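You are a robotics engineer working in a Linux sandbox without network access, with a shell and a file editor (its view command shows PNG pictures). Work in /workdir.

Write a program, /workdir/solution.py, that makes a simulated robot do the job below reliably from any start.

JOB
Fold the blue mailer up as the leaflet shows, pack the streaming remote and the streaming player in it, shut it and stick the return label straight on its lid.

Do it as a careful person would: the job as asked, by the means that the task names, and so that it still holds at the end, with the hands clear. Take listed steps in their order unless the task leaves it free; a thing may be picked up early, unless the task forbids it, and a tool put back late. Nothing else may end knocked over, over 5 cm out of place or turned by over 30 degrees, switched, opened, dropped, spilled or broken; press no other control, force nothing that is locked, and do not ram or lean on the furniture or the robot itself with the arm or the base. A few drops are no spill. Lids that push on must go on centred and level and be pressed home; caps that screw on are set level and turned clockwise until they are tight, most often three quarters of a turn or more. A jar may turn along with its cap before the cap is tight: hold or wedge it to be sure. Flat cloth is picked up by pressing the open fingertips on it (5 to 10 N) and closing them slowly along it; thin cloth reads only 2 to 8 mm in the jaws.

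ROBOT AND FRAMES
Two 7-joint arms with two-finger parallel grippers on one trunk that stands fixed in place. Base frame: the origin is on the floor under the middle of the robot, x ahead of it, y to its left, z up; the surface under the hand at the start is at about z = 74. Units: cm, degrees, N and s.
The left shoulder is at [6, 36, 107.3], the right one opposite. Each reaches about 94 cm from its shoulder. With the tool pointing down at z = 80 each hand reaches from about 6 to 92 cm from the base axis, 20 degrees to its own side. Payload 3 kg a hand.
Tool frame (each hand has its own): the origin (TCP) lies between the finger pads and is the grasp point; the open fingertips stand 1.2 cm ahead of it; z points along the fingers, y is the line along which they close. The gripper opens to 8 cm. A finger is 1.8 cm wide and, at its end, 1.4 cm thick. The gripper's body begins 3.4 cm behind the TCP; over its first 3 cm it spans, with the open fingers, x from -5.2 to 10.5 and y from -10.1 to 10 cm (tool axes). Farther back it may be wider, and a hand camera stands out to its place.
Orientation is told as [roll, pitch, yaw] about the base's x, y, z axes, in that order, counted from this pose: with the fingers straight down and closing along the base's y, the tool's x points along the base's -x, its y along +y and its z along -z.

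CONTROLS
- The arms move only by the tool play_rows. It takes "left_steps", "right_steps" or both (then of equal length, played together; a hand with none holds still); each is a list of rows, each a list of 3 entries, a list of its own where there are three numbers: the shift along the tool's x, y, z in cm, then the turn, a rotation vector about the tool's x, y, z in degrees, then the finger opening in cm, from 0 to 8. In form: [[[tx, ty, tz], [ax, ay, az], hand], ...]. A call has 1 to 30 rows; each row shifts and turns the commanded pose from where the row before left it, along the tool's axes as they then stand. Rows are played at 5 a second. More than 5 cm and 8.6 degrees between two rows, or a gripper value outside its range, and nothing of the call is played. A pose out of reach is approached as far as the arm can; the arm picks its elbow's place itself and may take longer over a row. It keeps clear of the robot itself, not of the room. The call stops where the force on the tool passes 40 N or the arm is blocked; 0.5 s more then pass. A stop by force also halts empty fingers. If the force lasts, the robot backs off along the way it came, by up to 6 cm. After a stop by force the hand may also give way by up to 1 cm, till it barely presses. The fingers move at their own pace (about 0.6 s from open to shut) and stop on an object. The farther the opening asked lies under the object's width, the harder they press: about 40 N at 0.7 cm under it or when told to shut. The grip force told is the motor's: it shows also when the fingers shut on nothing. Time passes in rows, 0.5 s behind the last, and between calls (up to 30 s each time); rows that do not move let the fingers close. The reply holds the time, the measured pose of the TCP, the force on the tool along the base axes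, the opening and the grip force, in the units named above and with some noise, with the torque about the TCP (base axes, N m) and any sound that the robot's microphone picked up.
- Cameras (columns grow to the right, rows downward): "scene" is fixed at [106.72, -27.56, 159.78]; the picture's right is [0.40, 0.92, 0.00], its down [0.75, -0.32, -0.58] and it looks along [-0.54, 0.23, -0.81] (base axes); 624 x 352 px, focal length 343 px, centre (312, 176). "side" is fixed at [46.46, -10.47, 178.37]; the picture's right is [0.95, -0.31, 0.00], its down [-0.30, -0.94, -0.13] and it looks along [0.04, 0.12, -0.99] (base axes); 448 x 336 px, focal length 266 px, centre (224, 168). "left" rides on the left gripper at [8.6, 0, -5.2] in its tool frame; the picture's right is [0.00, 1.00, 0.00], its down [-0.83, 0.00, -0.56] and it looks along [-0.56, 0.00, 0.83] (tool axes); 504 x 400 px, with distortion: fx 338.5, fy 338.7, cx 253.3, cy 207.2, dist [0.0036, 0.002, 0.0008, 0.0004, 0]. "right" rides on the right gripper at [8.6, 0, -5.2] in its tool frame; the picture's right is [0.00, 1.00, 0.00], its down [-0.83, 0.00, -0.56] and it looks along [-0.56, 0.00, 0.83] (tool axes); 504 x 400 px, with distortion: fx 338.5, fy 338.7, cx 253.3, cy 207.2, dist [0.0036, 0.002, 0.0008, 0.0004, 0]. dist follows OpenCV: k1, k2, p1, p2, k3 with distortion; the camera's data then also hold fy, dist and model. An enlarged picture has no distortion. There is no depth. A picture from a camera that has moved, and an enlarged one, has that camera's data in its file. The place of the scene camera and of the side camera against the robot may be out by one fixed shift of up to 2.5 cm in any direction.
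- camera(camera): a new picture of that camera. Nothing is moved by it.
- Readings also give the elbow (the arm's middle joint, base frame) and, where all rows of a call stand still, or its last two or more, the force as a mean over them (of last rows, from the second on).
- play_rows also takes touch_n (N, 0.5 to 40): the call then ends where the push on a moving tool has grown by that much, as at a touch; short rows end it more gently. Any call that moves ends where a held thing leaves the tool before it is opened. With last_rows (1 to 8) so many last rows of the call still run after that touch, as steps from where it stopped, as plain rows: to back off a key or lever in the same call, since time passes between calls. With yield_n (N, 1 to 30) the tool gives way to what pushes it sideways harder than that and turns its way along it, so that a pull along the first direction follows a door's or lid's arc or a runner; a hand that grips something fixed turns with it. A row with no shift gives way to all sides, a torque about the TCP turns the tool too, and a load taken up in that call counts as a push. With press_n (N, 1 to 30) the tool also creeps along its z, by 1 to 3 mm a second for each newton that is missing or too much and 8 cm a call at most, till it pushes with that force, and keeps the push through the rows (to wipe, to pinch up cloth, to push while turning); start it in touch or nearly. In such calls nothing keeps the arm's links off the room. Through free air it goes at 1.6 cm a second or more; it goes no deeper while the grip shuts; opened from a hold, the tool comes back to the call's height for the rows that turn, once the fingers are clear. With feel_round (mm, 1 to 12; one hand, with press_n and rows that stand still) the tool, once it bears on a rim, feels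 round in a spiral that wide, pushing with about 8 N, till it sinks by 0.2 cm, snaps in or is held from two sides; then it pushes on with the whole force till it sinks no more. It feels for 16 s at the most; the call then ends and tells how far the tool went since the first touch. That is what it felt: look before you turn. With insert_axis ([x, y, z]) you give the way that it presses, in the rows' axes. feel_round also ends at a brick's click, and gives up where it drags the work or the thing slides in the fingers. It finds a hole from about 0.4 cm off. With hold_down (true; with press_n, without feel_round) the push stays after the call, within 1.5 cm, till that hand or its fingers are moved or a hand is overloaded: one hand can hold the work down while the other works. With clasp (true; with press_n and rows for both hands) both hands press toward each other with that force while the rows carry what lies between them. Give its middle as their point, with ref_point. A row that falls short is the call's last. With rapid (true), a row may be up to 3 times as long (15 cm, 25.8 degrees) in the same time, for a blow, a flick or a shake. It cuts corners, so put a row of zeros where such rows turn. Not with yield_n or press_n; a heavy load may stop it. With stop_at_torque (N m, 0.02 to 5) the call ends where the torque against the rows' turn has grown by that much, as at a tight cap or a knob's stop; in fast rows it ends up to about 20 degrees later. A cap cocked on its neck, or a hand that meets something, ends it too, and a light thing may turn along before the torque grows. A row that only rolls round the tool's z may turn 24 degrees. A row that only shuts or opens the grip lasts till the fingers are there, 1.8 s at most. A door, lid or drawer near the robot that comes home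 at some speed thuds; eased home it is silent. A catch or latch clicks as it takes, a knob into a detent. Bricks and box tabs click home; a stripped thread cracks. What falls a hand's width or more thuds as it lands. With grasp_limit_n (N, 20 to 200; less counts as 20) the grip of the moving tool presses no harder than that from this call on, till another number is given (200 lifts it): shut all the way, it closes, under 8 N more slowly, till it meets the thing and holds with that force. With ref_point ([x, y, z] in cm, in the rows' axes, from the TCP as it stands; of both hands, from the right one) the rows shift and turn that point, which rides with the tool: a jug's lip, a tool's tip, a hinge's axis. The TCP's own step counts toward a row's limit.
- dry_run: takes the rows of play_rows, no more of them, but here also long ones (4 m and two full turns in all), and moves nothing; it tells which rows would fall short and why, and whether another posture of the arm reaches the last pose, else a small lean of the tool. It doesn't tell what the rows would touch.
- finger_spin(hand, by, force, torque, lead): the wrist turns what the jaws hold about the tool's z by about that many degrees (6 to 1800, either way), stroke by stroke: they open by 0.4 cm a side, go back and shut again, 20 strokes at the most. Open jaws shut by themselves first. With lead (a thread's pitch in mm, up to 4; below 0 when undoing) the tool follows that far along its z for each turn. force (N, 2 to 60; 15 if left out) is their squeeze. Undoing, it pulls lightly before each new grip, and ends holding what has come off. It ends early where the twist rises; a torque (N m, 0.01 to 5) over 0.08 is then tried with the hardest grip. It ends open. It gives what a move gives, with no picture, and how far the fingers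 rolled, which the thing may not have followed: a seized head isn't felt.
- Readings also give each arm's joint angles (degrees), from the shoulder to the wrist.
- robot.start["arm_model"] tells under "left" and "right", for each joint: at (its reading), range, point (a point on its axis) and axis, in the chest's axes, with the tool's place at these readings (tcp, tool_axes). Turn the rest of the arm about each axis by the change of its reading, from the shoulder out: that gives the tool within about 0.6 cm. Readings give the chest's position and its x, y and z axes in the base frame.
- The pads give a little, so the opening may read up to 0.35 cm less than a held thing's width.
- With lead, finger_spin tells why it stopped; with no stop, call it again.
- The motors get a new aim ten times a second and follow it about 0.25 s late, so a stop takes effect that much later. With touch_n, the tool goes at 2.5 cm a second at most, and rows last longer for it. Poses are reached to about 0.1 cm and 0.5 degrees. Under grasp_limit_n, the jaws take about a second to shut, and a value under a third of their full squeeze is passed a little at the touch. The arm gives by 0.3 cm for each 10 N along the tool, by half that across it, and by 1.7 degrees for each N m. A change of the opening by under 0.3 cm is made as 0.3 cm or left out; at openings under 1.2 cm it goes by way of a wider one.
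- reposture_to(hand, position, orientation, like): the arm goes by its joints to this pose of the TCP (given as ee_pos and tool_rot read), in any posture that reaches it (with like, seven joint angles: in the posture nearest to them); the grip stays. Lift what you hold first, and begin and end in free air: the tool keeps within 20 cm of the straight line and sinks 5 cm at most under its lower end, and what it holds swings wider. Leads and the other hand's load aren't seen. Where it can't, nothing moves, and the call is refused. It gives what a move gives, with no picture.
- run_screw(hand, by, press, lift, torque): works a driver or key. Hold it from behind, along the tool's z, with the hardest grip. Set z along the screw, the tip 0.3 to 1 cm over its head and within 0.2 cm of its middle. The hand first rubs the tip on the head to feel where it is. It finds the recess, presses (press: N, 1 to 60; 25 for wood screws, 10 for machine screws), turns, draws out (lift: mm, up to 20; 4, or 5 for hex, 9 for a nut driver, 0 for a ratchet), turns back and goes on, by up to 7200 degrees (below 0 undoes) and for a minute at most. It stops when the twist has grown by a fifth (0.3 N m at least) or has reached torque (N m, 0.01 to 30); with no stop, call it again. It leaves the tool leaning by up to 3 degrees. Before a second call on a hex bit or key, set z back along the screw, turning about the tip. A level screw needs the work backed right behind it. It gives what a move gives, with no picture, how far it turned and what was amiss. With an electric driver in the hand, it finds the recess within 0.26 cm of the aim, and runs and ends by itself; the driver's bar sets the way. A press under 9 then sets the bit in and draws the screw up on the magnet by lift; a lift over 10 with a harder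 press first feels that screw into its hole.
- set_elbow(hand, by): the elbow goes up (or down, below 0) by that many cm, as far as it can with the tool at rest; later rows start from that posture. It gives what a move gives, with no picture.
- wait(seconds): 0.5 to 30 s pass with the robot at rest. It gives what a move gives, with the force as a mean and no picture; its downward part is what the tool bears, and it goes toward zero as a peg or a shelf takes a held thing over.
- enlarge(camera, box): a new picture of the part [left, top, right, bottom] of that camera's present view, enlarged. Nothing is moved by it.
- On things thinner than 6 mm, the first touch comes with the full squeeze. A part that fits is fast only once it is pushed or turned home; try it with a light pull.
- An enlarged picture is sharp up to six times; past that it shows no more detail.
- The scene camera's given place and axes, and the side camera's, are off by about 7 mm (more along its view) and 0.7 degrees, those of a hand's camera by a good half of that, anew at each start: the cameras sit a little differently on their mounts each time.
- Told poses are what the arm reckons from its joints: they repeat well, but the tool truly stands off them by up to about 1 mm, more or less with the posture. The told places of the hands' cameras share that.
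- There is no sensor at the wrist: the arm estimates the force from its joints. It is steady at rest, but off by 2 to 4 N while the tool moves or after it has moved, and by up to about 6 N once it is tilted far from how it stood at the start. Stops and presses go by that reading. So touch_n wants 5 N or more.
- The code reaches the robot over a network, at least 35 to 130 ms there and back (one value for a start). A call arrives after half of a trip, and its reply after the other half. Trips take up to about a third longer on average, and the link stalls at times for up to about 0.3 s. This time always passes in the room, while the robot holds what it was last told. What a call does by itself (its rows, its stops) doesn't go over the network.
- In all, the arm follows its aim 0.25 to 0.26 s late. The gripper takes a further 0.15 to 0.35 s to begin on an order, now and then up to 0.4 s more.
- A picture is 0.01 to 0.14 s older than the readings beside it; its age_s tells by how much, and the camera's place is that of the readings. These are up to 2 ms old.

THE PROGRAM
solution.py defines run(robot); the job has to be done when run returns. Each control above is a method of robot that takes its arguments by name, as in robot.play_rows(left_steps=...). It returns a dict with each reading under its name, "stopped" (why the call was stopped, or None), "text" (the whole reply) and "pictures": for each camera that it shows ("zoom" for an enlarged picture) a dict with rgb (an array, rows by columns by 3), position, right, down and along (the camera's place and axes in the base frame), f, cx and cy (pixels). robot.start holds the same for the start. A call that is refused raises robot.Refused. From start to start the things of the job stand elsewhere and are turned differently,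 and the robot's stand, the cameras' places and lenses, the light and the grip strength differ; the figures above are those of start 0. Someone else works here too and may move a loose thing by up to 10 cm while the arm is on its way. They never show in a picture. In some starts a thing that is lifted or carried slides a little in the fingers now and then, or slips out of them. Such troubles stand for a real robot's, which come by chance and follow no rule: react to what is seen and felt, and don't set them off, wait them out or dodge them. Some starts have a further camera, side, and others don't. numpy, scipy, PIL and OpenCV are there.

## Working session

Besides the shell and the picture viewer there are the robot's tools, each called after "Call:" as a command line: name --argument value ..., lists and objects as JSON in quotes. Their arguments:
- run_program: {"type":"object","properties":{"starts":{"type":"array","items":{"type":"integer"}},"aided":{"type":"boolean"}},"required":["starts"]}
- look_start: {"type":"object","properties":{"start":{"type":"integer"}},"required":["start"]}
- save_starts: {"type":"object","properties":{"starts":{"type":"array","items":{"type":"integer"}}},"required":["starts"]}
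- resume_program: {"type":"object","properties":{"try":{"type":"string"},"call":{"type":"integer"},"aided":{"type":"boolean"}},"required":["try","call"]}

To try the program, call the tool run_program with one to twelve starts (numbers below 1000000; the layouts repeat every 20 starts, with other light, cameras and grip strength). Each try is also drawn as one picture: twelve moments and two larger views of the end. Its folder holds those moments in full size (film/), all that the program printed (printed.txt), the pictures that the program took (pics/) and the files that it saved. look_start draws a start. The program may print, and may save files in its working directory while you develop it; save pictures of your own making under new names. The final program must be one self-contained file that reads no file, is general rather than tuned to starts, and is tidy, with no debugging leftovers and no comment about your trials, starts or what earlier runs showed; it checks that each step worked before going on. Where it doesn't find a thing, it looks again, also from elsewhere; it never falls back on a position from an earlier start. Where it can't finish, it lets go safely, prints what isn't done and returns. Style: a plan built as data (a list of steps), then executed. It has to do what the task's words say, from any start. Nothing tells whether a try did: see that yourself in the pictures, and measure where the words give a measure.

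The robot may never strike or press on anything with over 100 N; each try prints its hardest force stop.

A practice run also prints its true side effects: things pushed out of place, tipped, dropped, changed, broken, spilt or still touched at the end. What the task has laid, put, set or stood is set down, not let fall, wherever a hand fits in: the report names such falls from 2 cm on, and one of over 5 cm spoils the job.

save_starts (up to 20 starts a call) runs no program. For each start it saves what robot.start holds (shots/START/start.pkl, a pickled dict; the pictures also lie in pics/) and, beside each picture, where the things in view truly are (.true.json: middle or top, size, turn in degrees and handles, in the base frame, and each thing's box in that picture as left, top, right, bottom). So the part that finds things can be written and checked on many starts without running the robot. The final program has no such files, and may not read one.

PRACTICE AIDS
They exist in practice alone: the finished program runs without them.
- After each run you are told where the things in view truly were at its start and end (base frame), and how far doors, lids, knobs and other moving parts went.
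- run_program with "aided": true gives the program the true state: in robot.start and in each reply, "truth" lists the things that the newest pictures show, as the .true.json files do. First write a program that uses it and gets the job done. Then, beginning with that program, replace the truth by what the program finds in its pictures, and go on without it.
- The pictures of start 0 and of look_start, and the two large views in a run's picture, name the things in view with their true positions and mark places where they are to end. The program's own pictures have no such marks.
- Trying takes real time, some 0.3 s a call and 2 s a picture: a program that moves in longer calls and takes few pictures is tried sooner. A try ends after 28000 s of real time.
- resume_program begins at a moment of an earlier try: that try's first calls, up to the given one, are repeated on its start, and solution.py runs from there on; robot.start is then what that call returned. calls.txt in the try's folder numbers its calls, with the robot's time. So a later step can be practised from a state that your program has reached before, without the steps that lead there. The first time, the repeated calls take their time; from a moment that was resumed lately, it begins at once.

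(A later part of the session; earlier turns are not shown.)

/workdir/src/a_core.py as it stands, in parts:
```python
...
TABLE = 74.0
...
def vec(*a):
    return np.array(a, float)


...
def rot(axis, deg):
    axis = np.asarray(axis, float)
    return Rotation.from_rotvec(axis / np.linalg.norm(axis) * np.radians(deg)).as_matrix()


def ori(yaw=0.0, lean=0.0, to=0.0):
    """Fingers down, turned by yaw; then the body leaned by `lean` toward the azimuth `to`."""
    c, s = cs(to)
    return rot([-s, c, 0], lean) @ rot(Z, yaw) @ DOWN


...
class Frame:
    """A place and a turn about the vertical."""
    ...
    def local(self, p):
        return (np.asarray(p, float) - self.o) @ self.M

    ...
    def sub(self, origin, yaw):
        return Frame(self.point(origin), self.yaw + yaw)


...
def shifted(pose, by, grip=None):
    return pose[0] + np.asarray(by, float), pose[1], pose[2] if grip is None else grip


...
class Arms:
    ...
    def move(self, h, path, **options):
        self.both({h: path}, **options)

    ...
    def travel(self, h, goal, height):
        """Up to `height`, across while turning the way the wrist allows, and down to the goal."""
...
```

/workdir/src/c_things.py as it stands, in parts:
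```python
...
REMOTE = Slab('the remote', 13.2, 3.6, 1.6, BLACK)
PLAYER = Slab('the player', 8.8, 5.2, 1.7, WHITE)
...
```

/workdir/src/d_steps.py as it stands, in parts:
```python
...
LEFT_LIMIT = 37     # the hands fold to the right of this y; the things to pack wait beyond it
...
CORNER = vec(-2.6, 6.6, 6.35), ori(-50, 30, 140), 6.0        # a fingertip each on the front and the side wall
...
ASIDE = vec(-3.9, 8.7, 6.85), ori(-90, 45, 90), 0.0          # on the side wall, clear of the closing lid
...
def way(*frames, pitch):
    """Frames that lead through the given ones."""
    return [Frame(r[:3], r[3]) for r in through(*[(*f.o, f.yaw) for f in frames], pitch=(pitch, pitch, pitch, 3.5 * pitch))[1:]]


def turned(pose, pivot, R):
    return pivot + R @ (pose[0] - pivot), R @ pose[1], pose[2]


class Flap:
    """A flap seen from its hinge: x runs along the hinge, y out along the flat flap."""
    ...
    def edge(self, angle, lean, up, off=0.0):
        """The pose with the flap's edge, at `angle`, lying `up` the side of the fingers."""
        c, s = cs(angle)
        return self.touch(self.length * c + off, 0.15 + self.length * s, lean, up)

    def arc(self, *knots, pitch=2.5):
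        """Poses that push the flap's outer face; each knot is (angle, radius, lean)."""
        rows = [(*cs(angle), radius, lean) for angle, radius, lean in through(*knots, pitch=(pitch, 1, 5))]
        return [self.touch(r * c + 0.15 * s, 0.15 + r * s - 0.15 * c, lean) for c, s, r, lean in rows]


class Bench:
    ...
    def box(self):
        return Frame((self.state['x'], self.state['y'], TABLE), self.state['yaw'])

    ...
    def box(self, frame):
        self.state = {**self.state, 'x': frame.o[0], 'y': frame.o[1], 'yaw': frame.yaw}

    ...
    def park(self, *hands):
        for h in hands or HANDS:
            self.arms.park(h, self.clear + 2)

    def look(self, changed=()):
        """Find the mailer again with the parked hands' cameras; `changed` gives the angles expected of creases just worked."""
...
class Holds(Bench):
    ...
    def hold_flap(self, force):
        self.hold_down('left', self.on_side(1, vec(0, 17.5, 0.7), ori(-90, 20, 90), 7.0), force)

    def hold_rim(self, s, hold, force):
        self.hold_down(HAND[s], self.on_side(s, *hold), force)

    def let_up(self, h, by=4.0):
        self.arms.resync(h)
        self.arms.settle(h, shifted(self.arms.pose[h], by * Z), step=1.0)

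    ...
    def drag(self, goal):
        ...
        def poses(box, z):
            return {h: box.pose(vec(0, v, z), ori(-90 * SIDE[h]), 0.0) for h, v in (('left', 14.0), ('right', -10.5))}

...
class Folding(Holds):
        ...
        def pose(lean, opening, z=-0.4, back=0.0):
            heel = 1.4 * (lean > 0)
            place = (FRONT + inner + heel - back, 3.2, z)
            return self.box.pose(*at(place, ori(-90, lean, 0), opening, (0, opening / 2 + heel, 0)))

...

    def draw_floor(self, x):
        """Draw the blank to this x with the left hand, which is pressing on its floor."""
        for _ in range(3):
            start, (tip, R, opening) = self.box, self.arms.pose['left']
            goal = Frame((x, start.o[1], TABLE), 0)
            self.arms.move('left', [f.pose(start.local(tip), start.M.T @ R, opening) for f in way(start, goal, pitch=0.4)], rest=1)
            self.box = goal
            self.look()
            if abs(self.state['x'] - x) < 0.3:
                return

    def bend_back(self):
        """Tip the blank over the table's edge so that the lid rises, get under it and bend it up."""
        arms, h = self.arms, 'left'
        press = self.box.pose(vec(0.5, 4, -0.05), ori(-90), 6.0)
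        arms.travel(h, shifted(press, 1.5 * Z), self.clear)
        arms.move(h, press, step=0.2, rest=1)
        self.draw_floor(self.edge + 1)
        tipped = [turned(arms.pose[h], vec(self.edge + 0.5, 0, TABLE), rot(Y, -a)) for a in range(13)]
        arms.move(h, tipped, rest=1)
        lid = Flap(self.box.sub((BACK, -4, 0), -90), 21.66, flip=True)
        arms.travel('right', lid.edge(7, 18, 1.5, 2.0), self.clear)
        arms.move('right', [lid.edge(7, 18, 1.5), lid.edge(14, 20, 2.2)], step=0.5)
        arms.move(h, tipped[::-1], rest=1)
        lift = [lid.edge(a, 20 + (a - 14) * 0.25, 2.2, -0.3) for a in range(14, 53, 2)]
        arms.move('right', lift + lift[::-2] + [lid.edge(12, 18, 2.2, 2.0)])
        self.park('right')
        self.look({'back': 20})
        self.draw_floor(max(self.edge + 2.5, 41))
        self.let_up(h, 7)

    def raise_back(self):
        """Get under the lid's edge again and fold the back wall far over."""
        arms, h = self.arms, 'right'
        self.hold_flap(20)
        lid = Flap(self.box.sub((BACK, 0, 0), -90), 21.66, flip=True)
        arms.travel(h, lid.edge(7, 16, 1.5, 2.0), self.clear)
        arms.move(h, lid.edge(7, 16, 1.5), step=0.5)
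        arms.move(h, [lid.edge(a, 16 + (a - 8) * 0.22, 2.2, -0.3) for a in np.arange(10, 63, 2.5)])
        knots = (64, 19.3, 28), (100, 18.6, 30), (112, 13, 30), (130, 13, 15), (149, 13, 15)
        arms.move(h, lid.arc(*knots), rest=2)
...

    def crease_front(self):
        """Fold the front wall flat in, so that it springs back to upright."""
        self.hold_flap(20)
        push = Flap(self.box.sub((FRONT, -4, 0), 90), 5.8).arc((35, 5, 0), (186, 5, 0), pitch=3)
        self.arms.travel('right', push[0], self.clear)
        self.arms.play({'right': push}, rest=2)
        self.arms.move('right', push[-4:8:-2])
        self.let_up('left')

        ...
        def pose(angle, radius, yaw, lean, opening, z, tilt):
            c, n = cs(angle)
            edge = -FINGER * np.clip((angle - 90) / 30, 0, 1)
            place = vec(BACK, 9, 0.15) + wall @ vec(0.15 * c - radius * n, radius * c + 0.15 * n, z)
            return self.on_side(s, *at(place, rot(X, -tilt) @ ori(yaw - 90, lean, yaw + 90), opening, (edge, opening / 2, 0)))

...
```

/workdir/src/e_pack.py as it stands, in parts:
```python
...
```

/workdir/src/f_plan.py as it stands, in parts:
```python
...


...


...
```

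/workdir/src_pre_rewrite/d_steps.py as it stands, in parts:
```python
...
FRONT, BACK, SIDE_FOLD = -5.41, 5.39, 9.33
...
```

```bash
        """Fold the tuck flap in while the same grip bends the lid back, out of the way."""
        self.hold_rim(1, CORNER, 25)
        self.pinch_tuck(-1, (3.0, 1.0, 0))
        for chain in ((88, -15, 30), (88, -40, 60), (88, -70, 90), (88, -100, 117), (88, -60, 62)):
            self.arms.move('right', self.bend_lid(-1, chain), rest=1)
        self.unpinch('right')
        self.park('right')
        self.let_up('left')

    def on_lid(self, lid, below, tuck=None):
        """A point on the lid's outer face, `below` its front crease, or as far down the tuck flap."""
        def along(angle, length, off):
            c, n = cs(angle)
            return vec(off * c - length * n, 0, length * c + off * n)

        return vec(BACK, 0, RIM) + along(lid, 10.47, 0) + (along(lid, -below, 0.15) if tuck is None else along(lid + tuck, below, 0.15))

    def bring_lid_over(self):
        """Push the lid down from behind with the side of the fingers, which sets its crease."""
        arms, h = self.arms, 'left'

        def pose(lid):
            place, up = (self.on_lid(lid, 1.6), 0) if lid > 0 else (self.on_lid(lid, 0), 1.6)
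            return self.box.pose(*at(place + 2 * Y, ori(0, np.interp(lid, (-35, 0), (10, 0)), 0), 4.0, (FINGER, 0, -up)))

        self.hold_rim(-1, ASIDE, 15)
        start = shifted(pose(self.state['lid']), 2 * self.box.M[:, 0])
        arms.travel(h, shifted(start, 7 * Z), self.clear)
        arms.move(h, start, step=1.0)
        arms.move(h, [pose(a) for a, in through((self.state['lid'],), (0,), (38,), pitch=3)], rest=1)
        arms.move(h, [pose(a) for a in range(34, -24, -4)])
        self.park(h)
        self.let_up('right')

    def tuck_in(self):
        """Turn the tuck flap in between the fingers, lead it behind the front wall and press the lid home."""
        arms, h = self.arms, 'left'

        def pose(lid, below, pitch, opening):
            return self.box.pose(*at(self.on_lid(lid, below) + Y, rot(Y, -pitch) @ ori(-90), opening, (0, opening / 2, 0)))

        def astride(lid, below, tuck):
            u, _, z = self.on_lid(lid, below) - self.on_lid(lid, 3.8, tuck)
            return pose(lid, below, np.degrees(np.arctan2(z, u)), np.hypot(u, z))

        def sweep(shape, *knots):
            return [shape(*r) for r in through(*knots, pitch=(2, 0.3, 3, 0.5)[:len(knots[0])])]

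        self.hold_rim(-1, ASIDE, 15)
        arms.travel(h, shifted(pose(-20, 1.5, -18, 8), 7 * Z), self.clear)
        knots = (-20, 1.5, -18, 8), (-5, 2.3, -18, 8), (38, 2.3, -20, 8), (38, 2.6, -28, 7.4), (38, 4.4, -32, 7.6)
        arms.move(h, sweep(pose, *knots), step=0.8, rest=1)
        arms.move(h, sweep(astride, (38, 4.4, 50), (38, 4.8, 70), (38, 6, 95), (38, 6, 121)), rest=1)
        arms.resync('right')
        arms.move('right', shifted(arms.pose['right'], self.box.M @ vec(-1, -8, 4)), step=1.5)
        self.park('right')
        arms.move(h, sweep(astride, (38, 6, 121), (60, 6, 123), (70, 6, 123)), rest=1)
        arms.move(h, sweep(pose, (70, 6, 19, 5.3), (70, 6, 10, 7), (73, 6, -8, 8)), rest=1)
        self.let_up(h, 6)

    def press_lid(self):
        self.arms.travel('left', self.box.pose(vec(-3.5, 0, 11), ori(), 6.0), self.clear)
        self.arms.move('left', self.box.pose(vec(-3.5, 0, RIM - 0.15), ori(), 6.0), step=0.3, rest=2)
        self.let_up('left', 6)
EOF
cat > src/e_pack.py <<'EOF'


class Job(Folding):
    """Adds the things to pack and the label."""

    def hover(self, slab, R=None):
        """Go over a thing with the left hand, turned to take it or as R has it, until a close look finds it there."""
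        for _ in range(4):
            place = self.place.get(slab) or self.find('left', slab, vec(self.edge + 22, 32, TABLE), 32)
            turn = ori(wrap(place.yaw, -90, 180)) if R is None else R
            self.arms.travel('left', (place.o + 15 * Z, turn, 8.0), self.clear)
            seen = self.place[slab] = find_slab([self.view('left')], slab, place.o, 14)
            if seen and np.linalg.norm(seen.o - place.o) < 2:
                return seen
        raise Trouble(slab.name + ' does not stay where it was seen')

    def pick(self, slab):
        """Take a thing across its width and lift it just off the table."""
        arms, h, place = self.arms, 'left', self.hover(slab)
        pose = place.o + 0.6 * Z, ori(wrap(place.yaw, -90, 180)), min(slab.width + 2.6, 8)
        arms.travel(h, shifted(pose, 2.5 * Z), TABLE)
        arms.settle(h, pose, step=0.4, touch_n=12)
        arms.move(h, [pose[:2] + (slab.width + g,) for g in (2, 1.4, 0.8, 0.4)])
        arms.grip(h, slab.width - 1.2)
        self.carry(slab, shifted(arms.pose[h], 0.6 * Z), step=0.3)

    def carry(self, slab, path, **options):
        self.arms.move('left', path, rest=1, **options)
        if abs(self.arms.width('left') - slab.width + 0.15) > 0.45:
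            self.place[slab] = None
            raise Trouble(slab.name + ' is not in the fingers')

    def release(self, slab):
        self.arms.move('left', [self.arms.pose['left'][:2] + (slab.width + g,) for g in (0, 0.6)], rest=3)

    def check_aside(self, slab, goal):
        self.let_up('left')
        self.place[slab] = Frame(goal, 90)
        if np.linalg.norm(self.hover(slab).o - goal) > 3:
            raise Trouble(slab.name + ' is not out of the way')

    def set_remote_aside(self):
        goal = vec(self.edge + 6.5, LEFT_LIMIT + 12, TABLE)
        self.pick(REMOTE)
        self.carry(REMOTE, (goal + 1.2 * Z, ori(-90), REMOTE.width - 1.2), step=1.2, turn=5)
        self.arms.move('left', shifted(self.arms.pose['left'], -0.6 * Z), step=0.2, rest=1)
        self.release(REMOTE)
        self.check_aside(REMOTE, goal)

    def draw_player_aside(self):
        """A fingertip on its top draws the player near and then to the left, which needs less room than a grip."""
        arms, h, goal = self.arms, 'left', vec(self.edge + 17.5, LEFT_LIMIT + 9, TABLE)
        start = self.hover(PLAYER, ori(55)).o
        near = vec(goal[0], np.clip(start[1], LEFT_LIMIT - 7, goal[1]), TABLE)
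        poses = [(p + (PLAYER.height - 0.25) * Z, ori(55), 0.0) for p in (start, near, goal)]
        arms.travel(h, shifted(poses[0], 1.5 * Z), TABLE)
        arms.move(h, poses[0], step=0.2, rest=1)
        arms.move(h, poses[1:], step=0.5, rest=1)
        self.check_aside(PLAYER, goal)

    def pack(self, slab, level):
        """Lay a thing in the box, with its underside at `level`."""
        arms, h = self.arms, 'left'

        def pose(u, z, opening=slab.width - 1.2):
            return self.box.pose(vec(u, 0.5, z), ori(-90), opening)

        self.pick(slab)
        beside = vec(arms.pose[h][0][0], self.state['y'] + 21, TABLE + 1.2), *pose(0, 0)[1:]
        self.carry(slab, beside, step=1.5, turn=5)
        self.carry(slab, [shifted(beside, 7.5 * Z), pose(-2.5, 8.7)], step=1.5)
        self.carry(slab, [pose(0, 8.2), pose(0, level + 1.6)], step=0.6)
        arms.move(h, pose(0, level + 0.5), step=0.2, rest=1)
        self.release(slab)
        arms.settle(h, [pose(0, 7.5, slab.width + 0.6), pose(-2.5, 9, slab.width + 0.6)], step=0.8)
        self.place[slab] = find_slab([self.view_from(h, self.box.o, ori(0, 28, 0), 30)], slab, self.box.o + level * Z, 3)
        if not self.place[slab]:
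            raise Trouble(slab.name + ' is not in the box')

    def take_label(self):
        """Lift the label's free end with one pad, pinch it and peel it off the feeder. Returns which way the wrist is flipped."""
        arms, h = self.arms, 'right'
        label = self.find(h, LABEL, self.place[LABEL].o, 14)
        s = 1 if label.yaw > np.degrees(np.arctan2(label.o[1] + 36, label.o[0] - 24)) else -1

        def pose(x, z, opening):
            return label.pose(*at((x, 0, z), ori(-90 * s, 45, 180), opening, (0, -s * opening / 2, 0)))

        arms.swing(h, pose(-5.5, 6, 4), (0, 15, 0, 145, 140 * s, 30, -55 * s))
        arms.move(h, [pose(-5.5, -1.7, 4), pose(-2.7, -1.7, 4)], step=0.8, rest=1)
        arms.move(h, [pose(-2.7, -0.4, 2.6), pose(-2.6, 0.85, 1.2)], step=0.3, rest=2)
        arms.grip(h, 0.0)
        arms.move(h, pose(-0.7, 5, 0), step=0.3, rest=1)
        arms.move(h, pose(-1.5, 9, 0), step=0.6, rest=1)
        return s

    def lay_label(self):
        """Set the label's far end on the lid and roll the rest down behind it."""
        arms, h, s = self.arms, 'right', self.take_label()

        def pose(u, z, opening=0.0):
            return self.box.pose(*at((u, -2, RIM + z), ori(-90 * s, 45, 180), opening, (0, -s * opening / 2, 0)))

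        arms.swing(h, pose(-0.7, 11), (20, 10, 10, 140, -110, 35, 60 if s < 0 else -120))
        arms.move(h, pose(-0.7, 5.2), step=0.5, rest=1)
        arms.move(h, [pose(-1.7, 3.6), pose(-2.4, 2.2), pose(-2.6, 1.6)], step=0.2, rest=1)
        arms.move(h, [pose(-2.6, 1.6, g) for g in (0.6, 1.2, 1.8)], rest=3)
        arms.move(h, pose(-6.5, 1.6, 1.8), step=0.2, rest=1)
        self.let_up(h, 7)

    def press_label(self):
        """Dab the label down, from the end that was laid first to the other."""
        arms, h = self.arms, 'left'
        label = self.find(h, LABEL, self.box.o + (RIM + 0.1) * Z, 6)
        dabs = [label.pose(vec(u, 0, 1.0), ori(), opening) for u in np.linspace(3.2, -3.2, 5) for opening in (0.0, 2.9)]
        arms.travel(h, dabs[0], self.clear)
        for pose in dabs:
            arms.move(h, [pose] * 3 + [shifted(pose, -1.3 * Z)] * 3 + [pose], step=0.35)
        self.let_up(h)
EOF
cat > src/f_plan.py <<'EOF'


# ---------------------------------------------------------------- the plan

Room = namedtuple('Room', 'right left')       # how far a step needs the table free on either side of the mailer's middle
# `expect` gives, for each crease that the step works, its usual angle and the least and the most that will do.
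Step = namedtuple('Step', 'what act args room expect', defaults=((), None, {}))


def ears(s):
    return {('back ear', s): (85, 50, 130), ('front ear', s): (76, 50, 130)}


def locked(s):
    square = 90, 78, 102
    return {('outer', s): square, ('top', s): (84, 0, 180), ('inner', s): (96, 0, 180), 'front': square, 'back': square,
            ('front ear', s): (90, 0, 180), ('back ear', s): (90, 0, 180)}


PLAN = [
    Step('find the mailer, the table edge and the label', Job.survey),
    Step('set the remote aside', Job.set_remote_aside),
    Step('draw the player aside', Job.draw_player_aside),
    Step('raise the front wall', Job.raise_front, (), Room(24, 30), {'front': (56, 40, 110)}),
    Step('bend the back wall', Job.bend_back, (), None, {'back': (20, 8, 100)}),
    Step('raise the back wall', Job.raise_back, (), None, {'back': (73, 55, 100), 'lid': (8, -20, 40)}),
    Step('crease the front wall', Job.crease_front, (), Room(24, 30),
         {'front': (94, 75, 115), ('front ear', 1): (-40, -70, 20), ('front ear', -1): (-40, -70, 20)}),
    Step('fold the left ears in', Job.fold_ears, (1,), Room(24, 34), {**ears(1), 'back': (64, 50, 100)}),
    Step('fold the right ears in', Job.fold_ears, (-1,), Room(35, 24), ears(-1)),
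    Step('raise the right side wall', Job.raise_side, (-1,), Room(35, 24), {('outer', -1): (35, 20, 100)}),
    Step('raise the left side wall', Job.raise_side, (1,), Room(24, 34), {('outer', 1): (35, 20, 100)}),
    Step('roll the right inner wall in and lock it', Job.lock_right, (), Room(35, 24), {**locked(-1), 'lid': (-2, -40, 40)}),
    Step('roll the left inner wall in and lock it', Job.lock_left, (), Room(24, 34), locked(1)),
    Step('fold the left wing in', Job.fold_wing, (1,), Room(24, 34), {('wing', 1): (92, 70, 130)}),
    Step('fold the right wing in', Job.fold_wing, (-1,), Room(30, 24), {('wing', -1): (92, 70, 130)}),
    Step('fold the tuck flap in', Job.crease_tuck, (), Room(24, 24), {'tuck': (59, 35, 110), 'lid': (-54, -90, -25)}),
    Step('pack the remote', Job.pack, (REMOTE, 0.3), Room(24, 30)),
    Step('pack the player', Job.pack, (PLAYER, 0.3 + REMOTE.height), Room(24, 30)),
    Step('bring the lid over', Job.bring_lid_over, (), Room(26, 24), {'lid': (7, -15, 50)}),
    Step('tuck the lid in', Job.tuck_in, (), None, {'lid': (88, 70, 100), 'tuck': (90, 0, 180)}),
    Step('press the lid home', Job.press_lid, (), None, {'lid': (90, 86, 100)}),
    Step('lay the label on the lid', Job.lay_label),
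    Step('press the label on', Job.press_label),
]


def let_go(job):
    """Open the fingers, draw them back and park both hands."""
    arms = job.arms
    for h in HANDS:
        if not arms.parked(h):
            arms.resync(h)
            tip, R, _ = arms.pose[h]
            opening = min(arms.width(h) + 2.5, 8)
            arms.play({h: [(tip, R, opening)] * 4 + [(tip - 5 * R[:, 2], R, opening)]}, step=1.0, again=2)
    job.park()


def attempt(job, step):
    """Do one step, and see that the creases it worked have come to rest as they should."""
    usual = {name: angles[0] for name, angles in step.expect.items()}
    if job.state:
        job.clear = max(height(job.state), height({**job.state, **usual}), TABLE + 9) + 4
    if step.room:
        job.bring(step.room)
    step.act(job, *step.args)
    job.park()
    job.look(usual)
    for name, (_, least, most) in step.expect.items():
        if not least <= job.state[name] <= most:
            raise Trouble(f'the crease {name} stands at {job.state[name]:.0f} degrees')
    job.shape.update(usual)


def execute(job, plan):
    for k, step in enumerate(plan):
        for _ in range(3):
            try:
                attempt(job, step)
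                break
            except (Trouble, job.robot.Refused) as trouble:
                print(f'{step.what}: {trouble}')
                let_go(job)
                if job.state:
                    job.look({name: job.state[name] for name in step.expect})
        else:
            print('Not done:', '; '.join(s.what for s in plan[k:]))
            return
    print('The mailer is folded, packed, shut and labelled.')


def run(robot):
    execute(Job(robot), PLAN)
EOF
python3 - <<'EOF'
c=open('/workdir/src/c_things.py').read()
c=c.replace('''def is_blue(rgb):''','''def height(state):
    return max(face[:, 2].max() for face in mailer_faces(state, Z))


def is_blue(rgb):''')
open('/workdir/src/c_things.py','w').write(c)
EOF
cat > fp.py <<'EOF'
"offline: run the plan through the arm model for each layout; footprints, gaps, reach"
from fake import *
from truth import truth
import sys,io,contextlib
from multiprocessing import Pool
G={}; exec(''.join(open('/workdir/src/'+f).read() for f in ('a_core.py','b_eyes.py','c_things.py','d_steps.py','e_pack.py','f_plan.py')),G); globals().update(G)
EDGE={0:40.5,1:30.5,2:30.5,3:40.5,4:40.5,5:40.5,6:45.5,7:40.5,8:40.5,9:35.5,10:25.5,11:30.5,12:35.5,13:35.5,14:40.5,15:40.5,16:30.5,17:25.5,18:40.5,19:45.5}
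def box(x,y,z,n=3): return np.stack(np.meshgrid(np.linspace(*x,n),np.linspace(*y,5),np.linspace(*z,n)),-1).reshape(-1,3)
BODY=np.vstack([box((-1.9,1.9),(-10,10),(-4.6,-6)),box((-3.1,3.1),(-10.4,10.4),(-6,-11.5)),box((-5.2,0),(-2.5,2.5),(-5.4,-10)),box((8,11),(-2.2,2.2),(-6.3,-10))])
class F2(Fake):
    def play_rows(s,**kw):
        H=[h for h in s.q if h+'_steps' in kw]
        for k in range(len(kw[H[0]+'_steps'])):
            r=Fake.play_rows(s,**{h+'_steps':kw[h+'_steps'][k:k+1] for h in H})
            for h in H:
                g=s.g[h]/2; P=np.vstack([BODY,box((-.9,.9),(g,g+1.4),(0,-4.6),2),box((-.9,.9),(-g,-g-1.4),(0,-4.6),2)])@s.R[h].T+s.p[h]+1.2*s.R[h][:,2]
                C=kin.caps(h,s.q[h])[6:13]; 
                for d in ((0,0,-1),(0,.7,-.7),(0,-.7,-.7),(.7,0,-.7)): P=np.vstack([P,(C+kin.RAD[6:13,None,None]*np.array(d)).reshape(-1,3)])
                s.pts.setdefault(s.tag,[]).append(np.c_[P,s.J.box.local(P)][P[:,2]<74+11])
        return r
    def reposture_to(s,hand,position,orientation,like):
        h=hand; m=-SIDE[h]; s.p[h]=np.array(position); s.R[h]=Rot.from_euler('xyz',orientation,degrees=True).as_matrix()@D; l=like
        s.q[h],_=kin.ik(h,s.p[h]+1.2*s.R[h][:,2],s.R[h],np.radians([m*l[0],l[1],m*l[2],-l[3],m*l[4],180-l[5],45+m*l[6]]),200); return s.reply()
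class J2(Job):
    def look(s,changed=()): s.state={**s.state,**s.shape,**dict(changed)}
    def view(s,h): pass
    def carry(s,slab,path,**o): s.arms.move('left',path,**o)
    def pinch(s,*a):
        try: Job.pinch(s,*a)
        except Trouble: pass
    def latch(s,k):
        try: Job.latch(s,k)
        except Trouble: pass
    def bring(s,r):
        t=s.robot.tag; s.robot.tag='bring '+('flat' if s.state['front']<35 else 'up'); Job.bring(s,r); s.robot.tag=t
def one(i):
    T=truth(i); m=T['blue mailer']; f=F2(); f.pts={}; J=f.J=J2(f); J.edge=EDGE[i]
    st={**J.shape,'x':m['centre'][0],'y':m['centre'][1],'yaw':m['yaw']+90}; J.state=st
    P={k:Frame((*T[n]['centre'][:2],z),wrap(T[n]['yaw']+90,0,180)) for k,n,z in ((REMOTE,'streaming remote',74),(PLAYER,'streaming player',74),(LABEL,'return label',81.5))}
    G['find_slab']=lambda v,slab,near,w: P[slab] if w>20 or slab is LABEL and near[2]>81 else Frame(near,(J.place.get(slab) or P[slab]).yaw*(w>10))
    G['find_blank']=lambda v:st; G['find_edge']=lambda v,y:EDGE[i]; G['Fit']=type('F',(),dict(__init__=lambda *a:None,refine=lambda *a:(st,0),misfit=lambda *a:0))
    pos=[]
    for k,step in enumerate(PLAN):
        f.tag='%02d %s'%(k,step.act.__name__+str(step.args[0] if step.args and step.act.__name__!='pack' else ''))[:16]; attempt(J,step); pos.append(J.box.o[1].round(1))
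    o=io.StringIO(); fd=P[LABEL].sub((2.9,0,0),0); foot={}
    with contextlib.redirect_stdout(o):
        print('layout',i,'edge',J.edge,'y',*pos[3:]); f.report(len(sys.argv)!=2)
        for t,a in f.pts.items():
            a=np.vstack(a)
            if not len(a): continue
            lo=a[a[:,2]<74+8.2]; q=np.abs(fd.local(lo[:,:3]))[:,:2]-(7.7,6); d=q.max(1).min() if len(lo) else 99
            b=a[a[:,2]<74+10]; db=np.maximum(J.edge+30.5-b[:,0],38-b[:,1]).min() if len(b) else 99
            dl=(J.edge+43+(a[:,2]-74)*.8-a[:,0]).min()
            if (d<1 and 'label' not in t) or db<1 or dl<1: print('   ',t,'feeder %.1f basket %.1f leaflet %.1f'%(d,db,dl))
            if len(sys.argv)==2 and len(lo): print('   fp',t,'right(z<8.2) %.1f at u %.0f  left(z<10) %.1f at u %.0f  left(z<2) %.1f'%(-lo[:,4].min(),lo[lo[:,4].argmin(),3],b[:,4].max(),b[b[:,4].argmax(),3],np.r_[a[a[:,2]<76][:,4],0].max()))
    return o.getvalue()
if __name__=='__main__': print(*Pool(2).map(one,[int(a) for a in sys.argv[1:]] or range(20)),sep='')
EOF
sed -i 's/(-8, -8, 0, 122, 15, 65, -90)/(0, -20, -6, 133, 15, 69, -101)/' src/a_core.py; time python3 fp.py 12
```

```text
layout 12 edge 35.5 y 0.0 0.0 0.0 0.0 0.0 0.0 0.0 0.0 0.0 0.0 0.0 0.0 0.0 0.0 0.0 0.0 0.0 0.0 0.0 0.0
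  00 survey        gap 17.0 hand1/box    err 0.0 margin  41 l4 own  29 low 37.1 box
  01 set_remote_aside gap 46.6 elb/elb      err 0.0 margin  15 l4 own  17 low  5.1 hand2
  02 draw_player_aside gap 47.0 sh/sh        err 0.0 margin  33 l4 own  26 low  6.0 hand2
  bring flat       gap 13.3 box/box      err 0.0 margin  22 l4 own  22 low  4.5 hand2
  03 raise_front   gap 27.6 w6/sh        err 0.0 margin  11 l4 own  14 low  0.3 hand2
  04 bend_back     gap  9.4 w6/cam       err 0.0 margin  25 l4 own  21 low  2.9 hand2
!!05 raise_back    gap  4.5 w5/hand1     err 0.2 margin  14 l4 own  13 low  3.4 cam
  bring up         gap 27.4 w6/sh        err 0.0 margin  16 l4 own  17 low  5.2 hand2
  06 crease_front  gap  8.1 box/hand1    err 0.0 margin  33 r4 own  27 low  3.4 cam
!!07 fold_ears1    gap  4.4 hand2/bulge  err 0.0 margin  29 l4 own  22 low  2.7 cam
  08 fold_ears-1   gap  4.8 box/hand1    err 0.0 margin  29 r4 own  18 low  2.3 cam
  09 raise_side-1  gap  5.9 hand1/hand2  err 0.1 margin  19 l6 own  19 low  1.8 hand2
  10 raise_side1   gap  5.9 hand2/hand1  err 0.1 margin  19 r6 own  20 low  1.8 hand2
  11 lock_right    gap  8.4 box/hand1    err 0.1 margin  31 r4 own  23 low  3.4 hand2
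  12 lock_left     gap  5.2 hand1/box    err 0.0 margin  29 r4 own  21 low  3.4 hand2
  13 fold_wing1    gap  6.6 hand2/hand1  err 0.1 margin  13 r6 own  21 low  5.8 cam
  14 fold_wing-1   gap  6.6 hand1/hand2  err 0.1 margin  13 l6 own  20 low  5.8 cam
  15 crease_tuck   gap  5.1 box/bulge    err 0.1 margin  13 l6 own  20 low  7.0 hand2
  16 pack          gap 24.2 hand1/box    err 0.0 margin  14 l4 own  15 low  5.1 hand2
  17 pack          gap 24.2 hand1/box    err 0.0 margin  33 l4 own  26 low  5.1 hand2
  18 bring_lid_over gap  4.7 hand2/box    err 0.0 margin  33 r4 own  27 low  4.3 cam
  19 tuck_in       gap  6.5 box/box      err 0.0 margin  31 r4 own  26 low  4.3 cam
  20 press_lid     gap 27.8 knob/box     err 0.0 margin  34 l4 own  28 low 10.4 hand2
  21 lay_label     gap 29.4 sh/w6        err 0.0 margin  26 r5 own  21 low  4.1 hand2
  22 press_label   gap 20.2 hand1/bulge  err 0.0 margin  41 l4 own  29 low 10.4 hand2
   fp 01 set_remote_aside right(z<8.2) -20.2 at u -6  left(z<10) 66.0 at u -12  left(z<2) 56.0
   fp 02 draw_player_aside right(z<8.2) -18.7 at u 6  left(z<10) 60.2 at u -6  left(z<2) 52.9
   fp bring flat right(z<8.2) 21.5 at u 2  left(z<10) 31.1 at u -14  left(z<2) 20.9
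   fp 03 raise_front right(z<8.2) 2.0 at u 1  left(z<10) 14.2 at u -13  left(z<2) 6.3
   fp 04 bend_back right(z<8.2) 14.4 at u 26  left(z<10) 15.0 at u -3  left(z<2) 4.9
   fp 05 raise_back right(z<8.2) 10.4 at u 31  left(z<10) 31.3 at u -2  left(z<2) 18.3
   fp bring up right(z<8.2) 2.1 at u -10  left(z<10) 14.1 at u 6  left(z<2) 0.0
   fp 06 crease_front right(z<8.2) 14.4 at u -5  left(z<10) 31.3 at u -2  left(z<2) 18.3
   fp 07 fold_ears1 right(z<8.2) 21.0 at u -8  left(z<10) 30.5 at u 1  left(z<2) 16.1
   fp 08 fold_ears-1 right(z<8.2) 30.0 at u 6  left(z<10) 22.0 at u -8  left(z<2) 0.0
   fp 09 raise_side-1 right(z<8.2) 34.1 at u -3  left(z<10) 28.0 at u -13  left(z<2) 0.0
   fp 10 raise_side1 right(z<8.2) 21.3 at u -4  left(z<10) 34.1 at u -3  left(z<2) 30.7
   fp 11 lock_right right(z<8.2) 36.2 at u -3  left(z<10) 2.9 at u -6  left(z<2) 0.0
   fp 12 lock_left right(z<8.2) 22.5 at u -6  left(z<10) 37.5 at u 1  left(z<2) 26.4
   fp 13 fold_wing1 right(z<8.2) 18.2 at u -10  left(z<10) 30.2 at u 6  left(z<2) 0.0
   fp 14 fold_wing-1 right(z<8.2) 30.2 at u 6  left(z<10) 18.8 at u -11  left(z<2) 0.0
   fp 15 crease_tuck right(z<8.2) 6.1 at u 4  left(z<10) 18.8 at u -11  left(z<2) 0.0
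   fp 16 pack right(z<8.2) 4.7 at u -3  left(z<10) 60.0 at u -15  left(z<2) 49.9
   fp 17 pack right(z<8.2) 4.7 at u -2  left(z<10) 57.0 at u -4  left(z<2) 46.9
   fp 18 bring_lid_over right(z<8.2) 23.5 at u -2  left(z<10) -8.1 at u -4  left(z<2) 0.0
   fp 19 tuck_in right(z<8.2) 28.9 at u -3  left(z<10) 4.1 at u -13  left(z<2) 0.0
   fp 20 press_lid right(z<8.2) 4.4 at u -3  left(z<10) 4.4 at u -4  left(z<2) 0.0
   fp 21 lay_label right(z<8.2) 51.1 at u -14  left(z<10) 1.1 at u -14  left(z<2) 0.0
   fp 22 press_label right(z<8.2) 2.9 at u 4  left(z<10) 2.9 at u -4  left(z<2) 0.0

real	0m14.541s
user	0m13.939s
sys	0m0.263s
```

```bash
cd /workdir && python3 - <<'EOF'
import re
p=open('src/f_plan.py').read()
old=p[p.index("PLAN = ["):p.index("def let_go")]
new='''LEFT_ROOM, RIGHT_ROOM = Room(24, 35.5), Room(37.5, 22)
PLAN = [
    Step('find the mailer, the table edge and the label', Job.survey),
    Step('set the remote aside', Job.set_remote_aside),
    Step('draw the player aside', Job.draw_player_aside),
    Step('raise the front wall', Job.raise_front, (), Room(24, 40), {'front': (56, 40, 110)}),
    Step('bend the back wall', Job.bend_back, (), None, {'back': (20, 8, 100)}),
    Step('raise the back wall', Job.raise_back, (), None, {'back': (73, 55, 100), 'lid': (8, -20, 40)}),
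    Step('crease the front wall', Job.crease_front, (), LEFT_ROOM,
         {'front': (94, 75, 115), ('front ear', 1): (-40, -70, 20), ('front ear', -1): (-40, -70, 20)}),
    Step('fold the left ears in', Job.fold_ears, (1,), LEFT_ROOM, {**ears(1), 'back': (64, 50, 100)}),
    Step('fold the right ears in', Job.fold_ears, (-1,), RIGHT_ROOM, ears(-1)),
    Step('raise the right side wall', Job.raise_side, (-1,), RIGHT_ROOM, {('outer', -1): (35, 20, 100)}),
    Step('raise the left side wall', Job.raise_side, (1,), LEFT_ROOM, {('outer', 1): (35, 20, 100)}),
    Step('roll the right inner wall in and lock it', Job.lock_right, (), RIGHT_ROOM, {**locked(-1), 'lid': (-2, -40, 40)}),
    Step('roll the left inner wall in and lock it', Job.lock_left, (), LEFT_ROOM, locked(1)),
    Step('fold the left wing in', Job.fold_wing, (1,), LEFT_ROOM, {('wing', 1): (92, 70, 130)}),
    Step('fold the right wing in', Job.fold_wing, (-1,), Room(31.5, 22), {('wing', -1): (92, 70, 130)}),
    Step('fold the tuck flap in', Job.crease_tuck, (), None, {'tuck': (59, 35, 110), 'lid': (-54, -90, -25)}),
    Step('pack the remote', Job.pack, (REMOTE, 0.3)),
    Step('pack the player', Job.pack, (PLAYER, 0.3 + REMOTE.height)),
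    Step('bring the lid over', Job.bring_lid_over, (), None, {'lid': (7, -15, 50)}),
    Step('tuck the lid in', Job.tuck_in, (), None, {'lid': (88, 70, 100), 'tuck': (90, 0, 180)}),
    Step('press the lid home', Job.press_lid, (), None, {'lid': (90, 86, 100)}),
    Step('lay the label on the lid', Job.lay_label),
    Step('press the label on', Job.press_label),
]


'''
open('src/f_plan.py','w').write(p.replace(old,new))
EOF
sed -i 's/bad=a\[.gap.\]\[0\]<4.5/bad=a["gap"][0]<4/' fake.py; time python3 fp.py
```

```text
layout 0 edge 40.5 y -2.5 -2.5 -2.5 0.0 0.0 11.0 11.0 0.0 11.0 0.0 0.0 5.0 5.0 5.0 5.0 5.0 5.0 5.0 5.0 5.0
!!05 raise_back    gap  5.7 w5/hand1     err 0.9 margin  19 r4 own  16 low  3.4 cam
!!15 crease_tuck   gap  1.7 w5/bulge     err 0.1 margin  25 l4 own  20 low  7.0 hand2
layout 1 edge 30.5 y 2.7 2.7 2.7 2.7 2.7 16.2 16.2 2.7 16.2 2.7 2.7 10.2 10.2 10.2 10.2 10.2 10.2 10.2 10.2 10.2
!!03 raise_front   gap 27.8 w6/sh        err 0.0 margin   3 l4 own  10 low  0.3 hand2
!!05 raise_back    gap  4.2 w5/hand1     err 1.8 margin   7 r4 own  12 low  3.4 cam
!!15 crease_tuck   gap  1.7 w5/bulge     err 0.0 margin  23 l4 own  18 low  7.0 hand2
!!16 pack          gap 34.0 hand1/box    err 0.0 margin   3 l4 own  10 low  5.1 hand2
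    05 raise_back feeder 13.4 basket 11.9 leaflet 0.6
layout 2 edge 30.5 y -3.5 -3.5 -3.5 0.0 0.0 0.0 0.0 0.0 0.0 0.0 0.0 0.0 0.0 0.0 0.0 0.0 0.0 0.0 0.0 0.0
!!21 lay_label     gap 29.4 sh/w6        err 0.1 margin   0 r5 own  12 low  4.1 hand2
    05 raise_back feeder 26.6 basket 17.8 leaflet 0.6
layout 3 edge 40.5 y 4.0 4.0 4.0 4.0 4.0 17.5 17.5 4.0 17.5 4.0 4.0 11.5 11.5 11.5 11.5 11.5 11.5 11.5 11.5 11.5
!!05 raise_back    gap  4.6 w5/hand1     err12.8 margin   0 r2 own  14 low -2.3 box
!!15 crease_tuck   gap  1.7 w5/bulge     err 0.0 margin  22 l4 own  17 low  7.0 hand2
layout 4 edge 40.5 y -3.5 -3.5 -3.5 0.0 0.0 8.7 8.7 0.0 8.7 0.0 0.0 2.7 2.7 2.7 2.7 2.7 2.7 2.7 2.7 2.7
!!05 raise_back    gap  5.9 box/hand2    err 0.4 margin  20 l4 own  13 low  3.4 cam
!!14 fold_wing-1   gap  6.6 hand1/hand2  err 0.4 margin  27 l4 own  21 low  5.8 cam
!!15 crease_tuck   gap  1.8 w5/bulge     err 0.4 margin  27 l4 own  21 low  7.0 hand2
layout 5 edge 40.5 y -0.2 -0.2 -0.2 0.0 0.0 13.3 13.3 0.0 13.3 0.0 0.0 7.3 7.3 7.3 7.3 7.3 7.3 7.3 7.3 7.3
!!05 raise_back    gap  5.1 w5/hand1     err 2.0 margin  17 r2 own  15 low  3.4 cam
!!15 crease_tuck   gap  1.6 w5/bulge     err 0.1 margin  24 l4 own  19 low  7.0 hand2
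layout 6 edge 45.5 y -3.5 -3.5 -3.5 0.0 0.0 0.0 0.0 0.0 0.0 0.0 0.0 0.0 0.0 0.0 0.0 0.0 0.0 0.0 0.0 0.0
!!04 bend_back     gap  7.5 w6/fore2     err 3.1 margin   9 r4 own  28 low  2.9 hand2
!!05 raise_back    gap  5.9 box/hand2    err33.8 margin   0 r2 own  19 low -2.7 box
layout 7 edge 40.5 y -3.5 -3.5 -3.5 0.0 0.0 8.0 8.0 0.0 8.0 0.0 0.0 2.0 2.0 2.0 2.0 2.0 2.0 2.0 2.0 2.0
!!05 raise_back    gap  5.9 box/hand2    err 0.4 margin  20 l4 own  13 low  3.4 cam
layout 8 edge 40.5 y -3.5 -3.5 -3.5 0.0 0.0 0.0 0.0 0.0 0.0 0.0 0.0 0.0 0.0 0.0 0.0 0.0 0.0 0.0 0.0 0.0
!!05 raise_back    gap  5.9 box/hand2    err 0.4 margin  20 l4 own  13 low  3.4 cam
layout 9 edge 35.5 y -3.5 -3.5 -3.5 0.0 0.0 6.7 6.7 0.0 6.7 0.0 0.0 0.0 0.0 0.0 0.0 0.0 0.0 0.0 0.0 0.0
layout 10 edge 25.5 y -3.5 -3.5 -3.5 0.0 0.0 9.0 9.0 0.0 9.0 0.0 0.0 3.0 3.0 3.0 3.0 3.0 3.0 3.0 3.0 3.0
!!01 set_remote_aside gap 46.4 elb/elb      err 2.1 margin   0 l4 own   8 low  5.1 hand2
!!07 fold_ears1    gap  3.7 hand2/bulge  err 0.0 margin  25 l4 own  20 low  2.7 cam
!!15 crease_tuck   gap  1.9 w5/bulge     err 0.1 margin  23 l4 own  18 low  7.0 hand2
!!16 pack          gap 26.6 hand1/box    err 2.9 margin   0 l4 own   7 low  5.1 hand2
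    05 raise_back feeder 20.6 basket 12.8 leaflet -4.4
layout 11 edge 30.5 y -3.5 -3.5 -3.5 0.0 0.0 5.0 5.0 0.0 5.0 0.0 0.0 0.0 0.0 0.0 0.0 0.0 0.0 0.0 0.0 0.0
    05 raise_back feeder 17.2 basket 17.8 leaflet 0.6
layout 12 edge 35.5 y -3.5 -3.5 -3.5 0.0 0.0 2.1 2.1 0.0 2.1 0.0 0.0 0.0 0.0 0.0 0.0 0.0 0.0 0.0 0.0 0.0
layout 13 edge 35.5 y -2.7 -2.7 -2.7 0.0 0.0 10.8 10.8 0.0 10.8 0.0 0.0 4.8 4.8 4.8 4.8 4.8 4.8 4.8 4.8 4.8
!!15 crease_tuck   gap  1.7 w5/bulge     err 0.1 margin  26 l4 own  20 low  7.0 hand2
layout 14 edge 40.5 y 2.2 2.2 2.2 2.2 2.2 15.7 15.7 2.2 15.7 2.2 2.2 9.7 9.7 9.7 9.7 9.7 9.7 9.7 9.7 9.7
!!05 raise_back    gap  4.8 w5/hand1     err 4.2 margin   0 r4 own  14 low  3.4 cam
!!15 crease_tuck   gap  1.7 w5/bulge     err 0.0 margin  23 l4 own  18 low  7.0 hand2
    02 draw_player_aside feeder 44.0 basket -0.4 leaflet 9.7
layout 15 edge 40.5 y 2.5 2.5 2.5 2.5 2.5 16.0 16.0 2.5 16.0 2.5 2.5 10.0 10.0 10.0 10.0 10.0 10.0 10.0 10.0 10.0
!!05 raise_back    gap  4.8 w5/hand1     err 5.6 margin   0 r4 own  14 low  2.2 box
!!15 crease_tuck   gap  1.7 w5/bulge     err 0.0 margin  23 l4 own  18 low  7.0 hand2
layout 16 edge 30.5 y -3.5 -3.5 -3.5 0.0 0.0 0.0 0.0 0.0 0.0 0.0 0.0 0.0 0.0 0.0 0.0 0.0 0.0 0.0 0.0 0.0
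    05 raise_back feeder 22.5 basket 17.8 leaflet 0.6
    11 lock_right feeder 1.0 basket 35.1 leaflet 20.2
layout 17 edge 25.5 y -2.6 -2.6 -2.6 0.0 0.0 10.9 10.9 0.0 10.9 0.0 0.0 4.9 4.9 4.9 4.9 4.9 4.9 4.9 4.9 4.9
!!01 set_remote_aside gap 46.0 elb/elb      err 2.1 margin   0 l4 own   8 low  5.1 hand2
!!bring flat       gap  3.9 w6/bulge     err 0.0 margin   9 r4 own  14 low  4.5 hand2
!!03 raise_front   gap 21.1 w6/sh        err 0.0 margin   4 l4 own  11 low  0.3 hand2
!!07 fold_ears1    gap  3.7 hand2/bulge  err 0.0 margin  25 l4 own  20 low  2.7 cam
!!15 crease_tuck   gap  1.8 w5/bulge     err 0.1 margin  21 l4 own  17 low  7.0 hand2
!!16 pack          gap 28.5 hand1/box    err 4.6 margin   0 l4 own   7 low  5.1 hand2
!!21 lay_label     gap 24.0 sh/w6        err 0.0 margin   1 r4 own   4 low  4.1 hand2
    bring flat feeder -0.2 basket 20.5 leaflet 11.2
    05 raise_back feeder 20.8 basket 12.8 leaflet -4.4
layout 18 edge 40.5 y -3.1 -3.1 -3.1 0.0 0.0 10.4 10.4 0.0 10.4 0.0 0.0 4.4 4.4 4.4 4.4 4.4 4.4 4.4 4.4 4.4
!!05 raise_back    gap  5.9 box/hand2    err 0.6 margin  17 r4 own  16 low  3.4 cam
!!15 crease_tuck   gap  1.7 w5/bulge     err 0.1 margin  26 l4 own  20 low  7.0 hand2
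layout 19 edge 45.5 y -3.5 -3.5 -3.5 0.0 0.0 8.8 8.8 0.0 8.8 0.0 0.0 2.8 2.8 2.8 2.8 2.8 2.8 2.8 2.8 2.8
!!04 bend_back     gap  7.5 w6/fore2     err 3.1 margin   9 r4 own  28 low  2.9 hand2
!!05 raise_back    gap  5.9 box/hand2    err33.8 margin   0 r2 own  19 low -2.7 box
!!14 fold_wing-1   gap  6.6 hand1/hand2  err 0.3 margin  27 l4 own  21 low  5.8 cam
!!15 crease_tuck   gap  1.8 w5/bulge     err 0.3 margin  27 l4 own  21 low  7.0 hand2

real	2m39.727s
user	4m43.664s
sys	0m1.691s
```

```bash
cd /workdir && python3 - <<'EOF'
d=open('src/d_steps.py').read()
d=d.replace("(('left', 14.0), ('right', -10.5))","(('left', 17.5), ('right', -8.3))")
old=d[d.index("    def draw_floor"):d.index("    def crease_front")]
new='''    def draw_floor(self, x):
        """Draw the blank to this x with the left hand, which is pressing on its floor, and turn its lid toward the right arm."""
        for _ in range(3):
            start, (tip, R, opening) = self.box, self.arms.pose['left']
            goal = Frame((x, start.o[1], TABLE), -9)
            self.arms.move('left', [f.pose(start.local(tip), start.M.T @ R, opening) for f in way(start, goal, pitch=0.4)], rest=1)
            self.box = goal
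            self.look()
            if abs(self.state['x'] - x) < 0.3:
                return

    def bend_back(self):
        """Tip the blank over the table's edge so that the lid rises, get under it and bend it up."""
        arms, h = self.arms, 'left'
        press = self.box.pose(vec(0, 4, -0.05), ori(-90), 6.0)
        arms.travel(h, shifted(press, 1.5 * Z), self.clear)
        arms.move(h, press, step=0.2, rest=1)
        self.draw_floor(self.edge + 1)
        tipped = [turned(arms.pose[h], vec(self.edge + 0.5, 0, TABLE), rot(Y, -a)) for a in range(13)]
        arms.move(h, tipped, rest=1)
        lid = Flap(self.box.sub((BACK, -4, 0), -90), 21.66, flip=True)
        arms.travel('right', lid.edge(7, 18, 1.5, 1.5), self.clear)
        arms.move('right', [lid.edge(7, 18, 1.5), lid.edge(14, 20, 2.2)], step=0.5)
        arms.move(h, tipped[::-1], rest=1)
        lift = [lid.edge(a, 20 + (a - 14) * 0.25, 2.2, -0.3) for a in range(14, 53, 2)]
        arms.move('right', lift + lift[::-2] + [lid.edge(12, 18, 2.2, 1.5)])
        self.park('right')
        self.look({'back': 20})
        self.draw_floor(max(self.edge + 2, 41))
        self.let_up(h, 7)

    def raise_back(self):
        """Get under the lid's edge again and fold the back wall far over."""
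        arms, h = self.arms, 'right'
        self.hold_flap(20)
        lid = Flap(self.box.sub((BACK, -3, 0), -90), 21.66, flip=True)
        rest = np.clip(self.state['back'] + 0.7 * self.state['lid'] - 5, 7, 58)
        lift = [lid.edge(a, 16 + (a - 8) * 0.22, 2.2, -0.3) for a in np.arange(rest + 3, 63, 2.5)]
        arms.travel(h, lid.edge(rest, 16, 1.5, 1.5), self.clear)
        arms.move(h, [lid.edge(rest, 16, 1.5), lift[0]], step=0.5)
        arms.move(h, lift)
        knots = (64, 19.3, 28), (100, 18.6, 30), (112, 13, 30), (130, 13, 15), (149, 13, 15)
        arms.move(h, lid.arc(*knots), rest=2)
        arms.move(h, lid.arc(*knots[:1:-1], (95, 19, 30), (66, 19.5, 28), (62, 25, 15), pitch=4))
        self.let_up('left')

'''
d=d.replace(old,new)
d=d.replace("self.hold_rim(1, CORNER, 25)\n        self.pinch_tuck","self.hold_rim(1, ASIDE, 18)\n        self.pinch_tuck")
open('src/d_steps.py','w').write(d)
e=open('src/e_pack.py').read()
e=e.replace("goal = vec(self.edge + 6.5, LEFT_LIMIT + 12, TABLE)","goal = vec(max(self.edge + 7, 37.5), LEFT_LIMIT + 16, TABLE)")
e=e.replace("vec(self.edge + 17.5, LEFT_LIMIT + 9, TABLE)","vec(self.edge + 18.5, LEFT_LIMIT + 7, TABLE)")
e=e.replace('''and lift it just off the table."""''','''and lift it a little."""''')
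e=e.replace("shifted(arms.pose[h], 0.6 * Z), step=0.3)","shifted(arms.pose[h], 1.9 * Z), step=0.5)")
e=e.replace("(goal + 1.2 * Z, ori(-90), REMOTE.width - 1.2)","(goal + 2.5 * Z, ori(-90), REMOTE.width - 1.2)")
e=e.replace("shifted(self.arms.pose['left'], -0.6 * Z), step=0.2","shifted(self.arms.pose['left'], -1.9 * Z), step=0.3")
e=e.replace("self.state['y'] + 21, TABLE + 1.2)","self.state['y'] + 21, TABLE + 2.5)").replace("shifted(beside, 7.5 * Z)","shifted(beside, 6.2 * Z)")
e=e.replace("beside = vec(arms.pose[h][0][0],","beside = vec(max(arms.pose[h][0][0], 43),")
open('src/e_pack.py','w').write(e)
EOF
time python3 fp.py 0 1 3 6 10 14 17 19
```

```text
layout 0 edge 40.5 y -2.5 -2.5 -2.5 0.0 0.0 11.0 11.0 0.0 11.0 0.0 0.0 5.0 5.0 5.0 5.0 5.0 5.0 5.0 5.0 5.0
layout 1 edge 30.5 y 2.7 2.7 2.7 2.7 2.7 16.2 16.2 2.7 16.2 2.7 2.7 10.2 10.2 10.2 10.2 10.2 10.2 10.2 10.2 10.2
!!03 raise_front   gap 27.8 w6/sh        err 0.0 margin   3 l4 own  10 low  0.3 hand2
layout 3 edge 40.5 y 4.0 4.0 4.0 4.0 4.0 17.5 17.5 4.0 17.5 4.0 4.0 11.5 11.5 11.5 11.5 11.5 11.5 11.5 11.5 11.5
layout 6 edge 45.5 y -3.5 -3.5 -3.5 0.0 0.0 0.0 0.0 0.0 0.0 0.0 0.0 0.0 0.0 0.0 0.0 0.0 0.0 0.0 0.0 0.0
layout 10 edge 25.5 y -3.5 -3.5 -3.5 0.0 0.0 9.0 9.0 0.0 9.0 0.0 0.0 3.0 3.0 3.0 3.0 3.0 3.0 3.0 3.0 3.0
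!!01 set_remote_aside gap 47.0 sh/sh        err 0.0 margin   4 l4 own  11 low  5.1 hand2
!!07 fold_ears1    gap  3.7 hand2/bulge  err 0.0 margin  25 l4 own  20 low  2.7 cam
    05 raise_back feeder 14.2 basket 10.6 leaflet -0.5
layout 14 edge 40.5 y 2.2 2.2 2.2 2.2 2.2 15.7 15.7 2.2 15.7 2.2 2.2 9.7 9.7 9.7 9.7 9.7 9.7 9.7 9.7 9.7
    02 draw_player_aside feeder 44.0 basket -0.4 leaflet 9.7
layout 17 edge 25.5 y -2.6 -2.6 -2.6 0.0 0.0 10.9 10.9 0.0 10.9 0.0 0.0 4.9 4.9 4.9 4.9 4.9 4.9 4.9 4.9 4.9
!!03 raise_front   gap 21.1 w6/sh        err 0.0 margin   4 l4 own  11 low  0.3 hand2
!!07 fold_ears1    gap  3.7 hand2/bulge  err 0.0 margin  25 l4 own  20 low  2.7 cam
!!21 lay_label     gap 24.0 sh/w6        err 0.0 margin   1 r4 own   4 low  4.1 hand2
    bring flat feeder 0.5 basket 17.8 leaflet 12.9
    05 raise_back feeder 15.0 basket 9.9 leaflet -0.5
layout 19 edge 45.5 y -3.5 -3.5 -3.5 0.0 0.0 8.8 8.8 0.0 8.8 0.0 0.0 2.8 2.8 2.8 2.8 2.8 2.8 2.8 2.8 2.8
!!14 fold_wing-1   gap  6.6 hand1/hand2  err 0.3 margin  27 l4 own  21 low  5.8 cam

real	0m58.091s
user	1m52.403s
sys	0m0.906s
```

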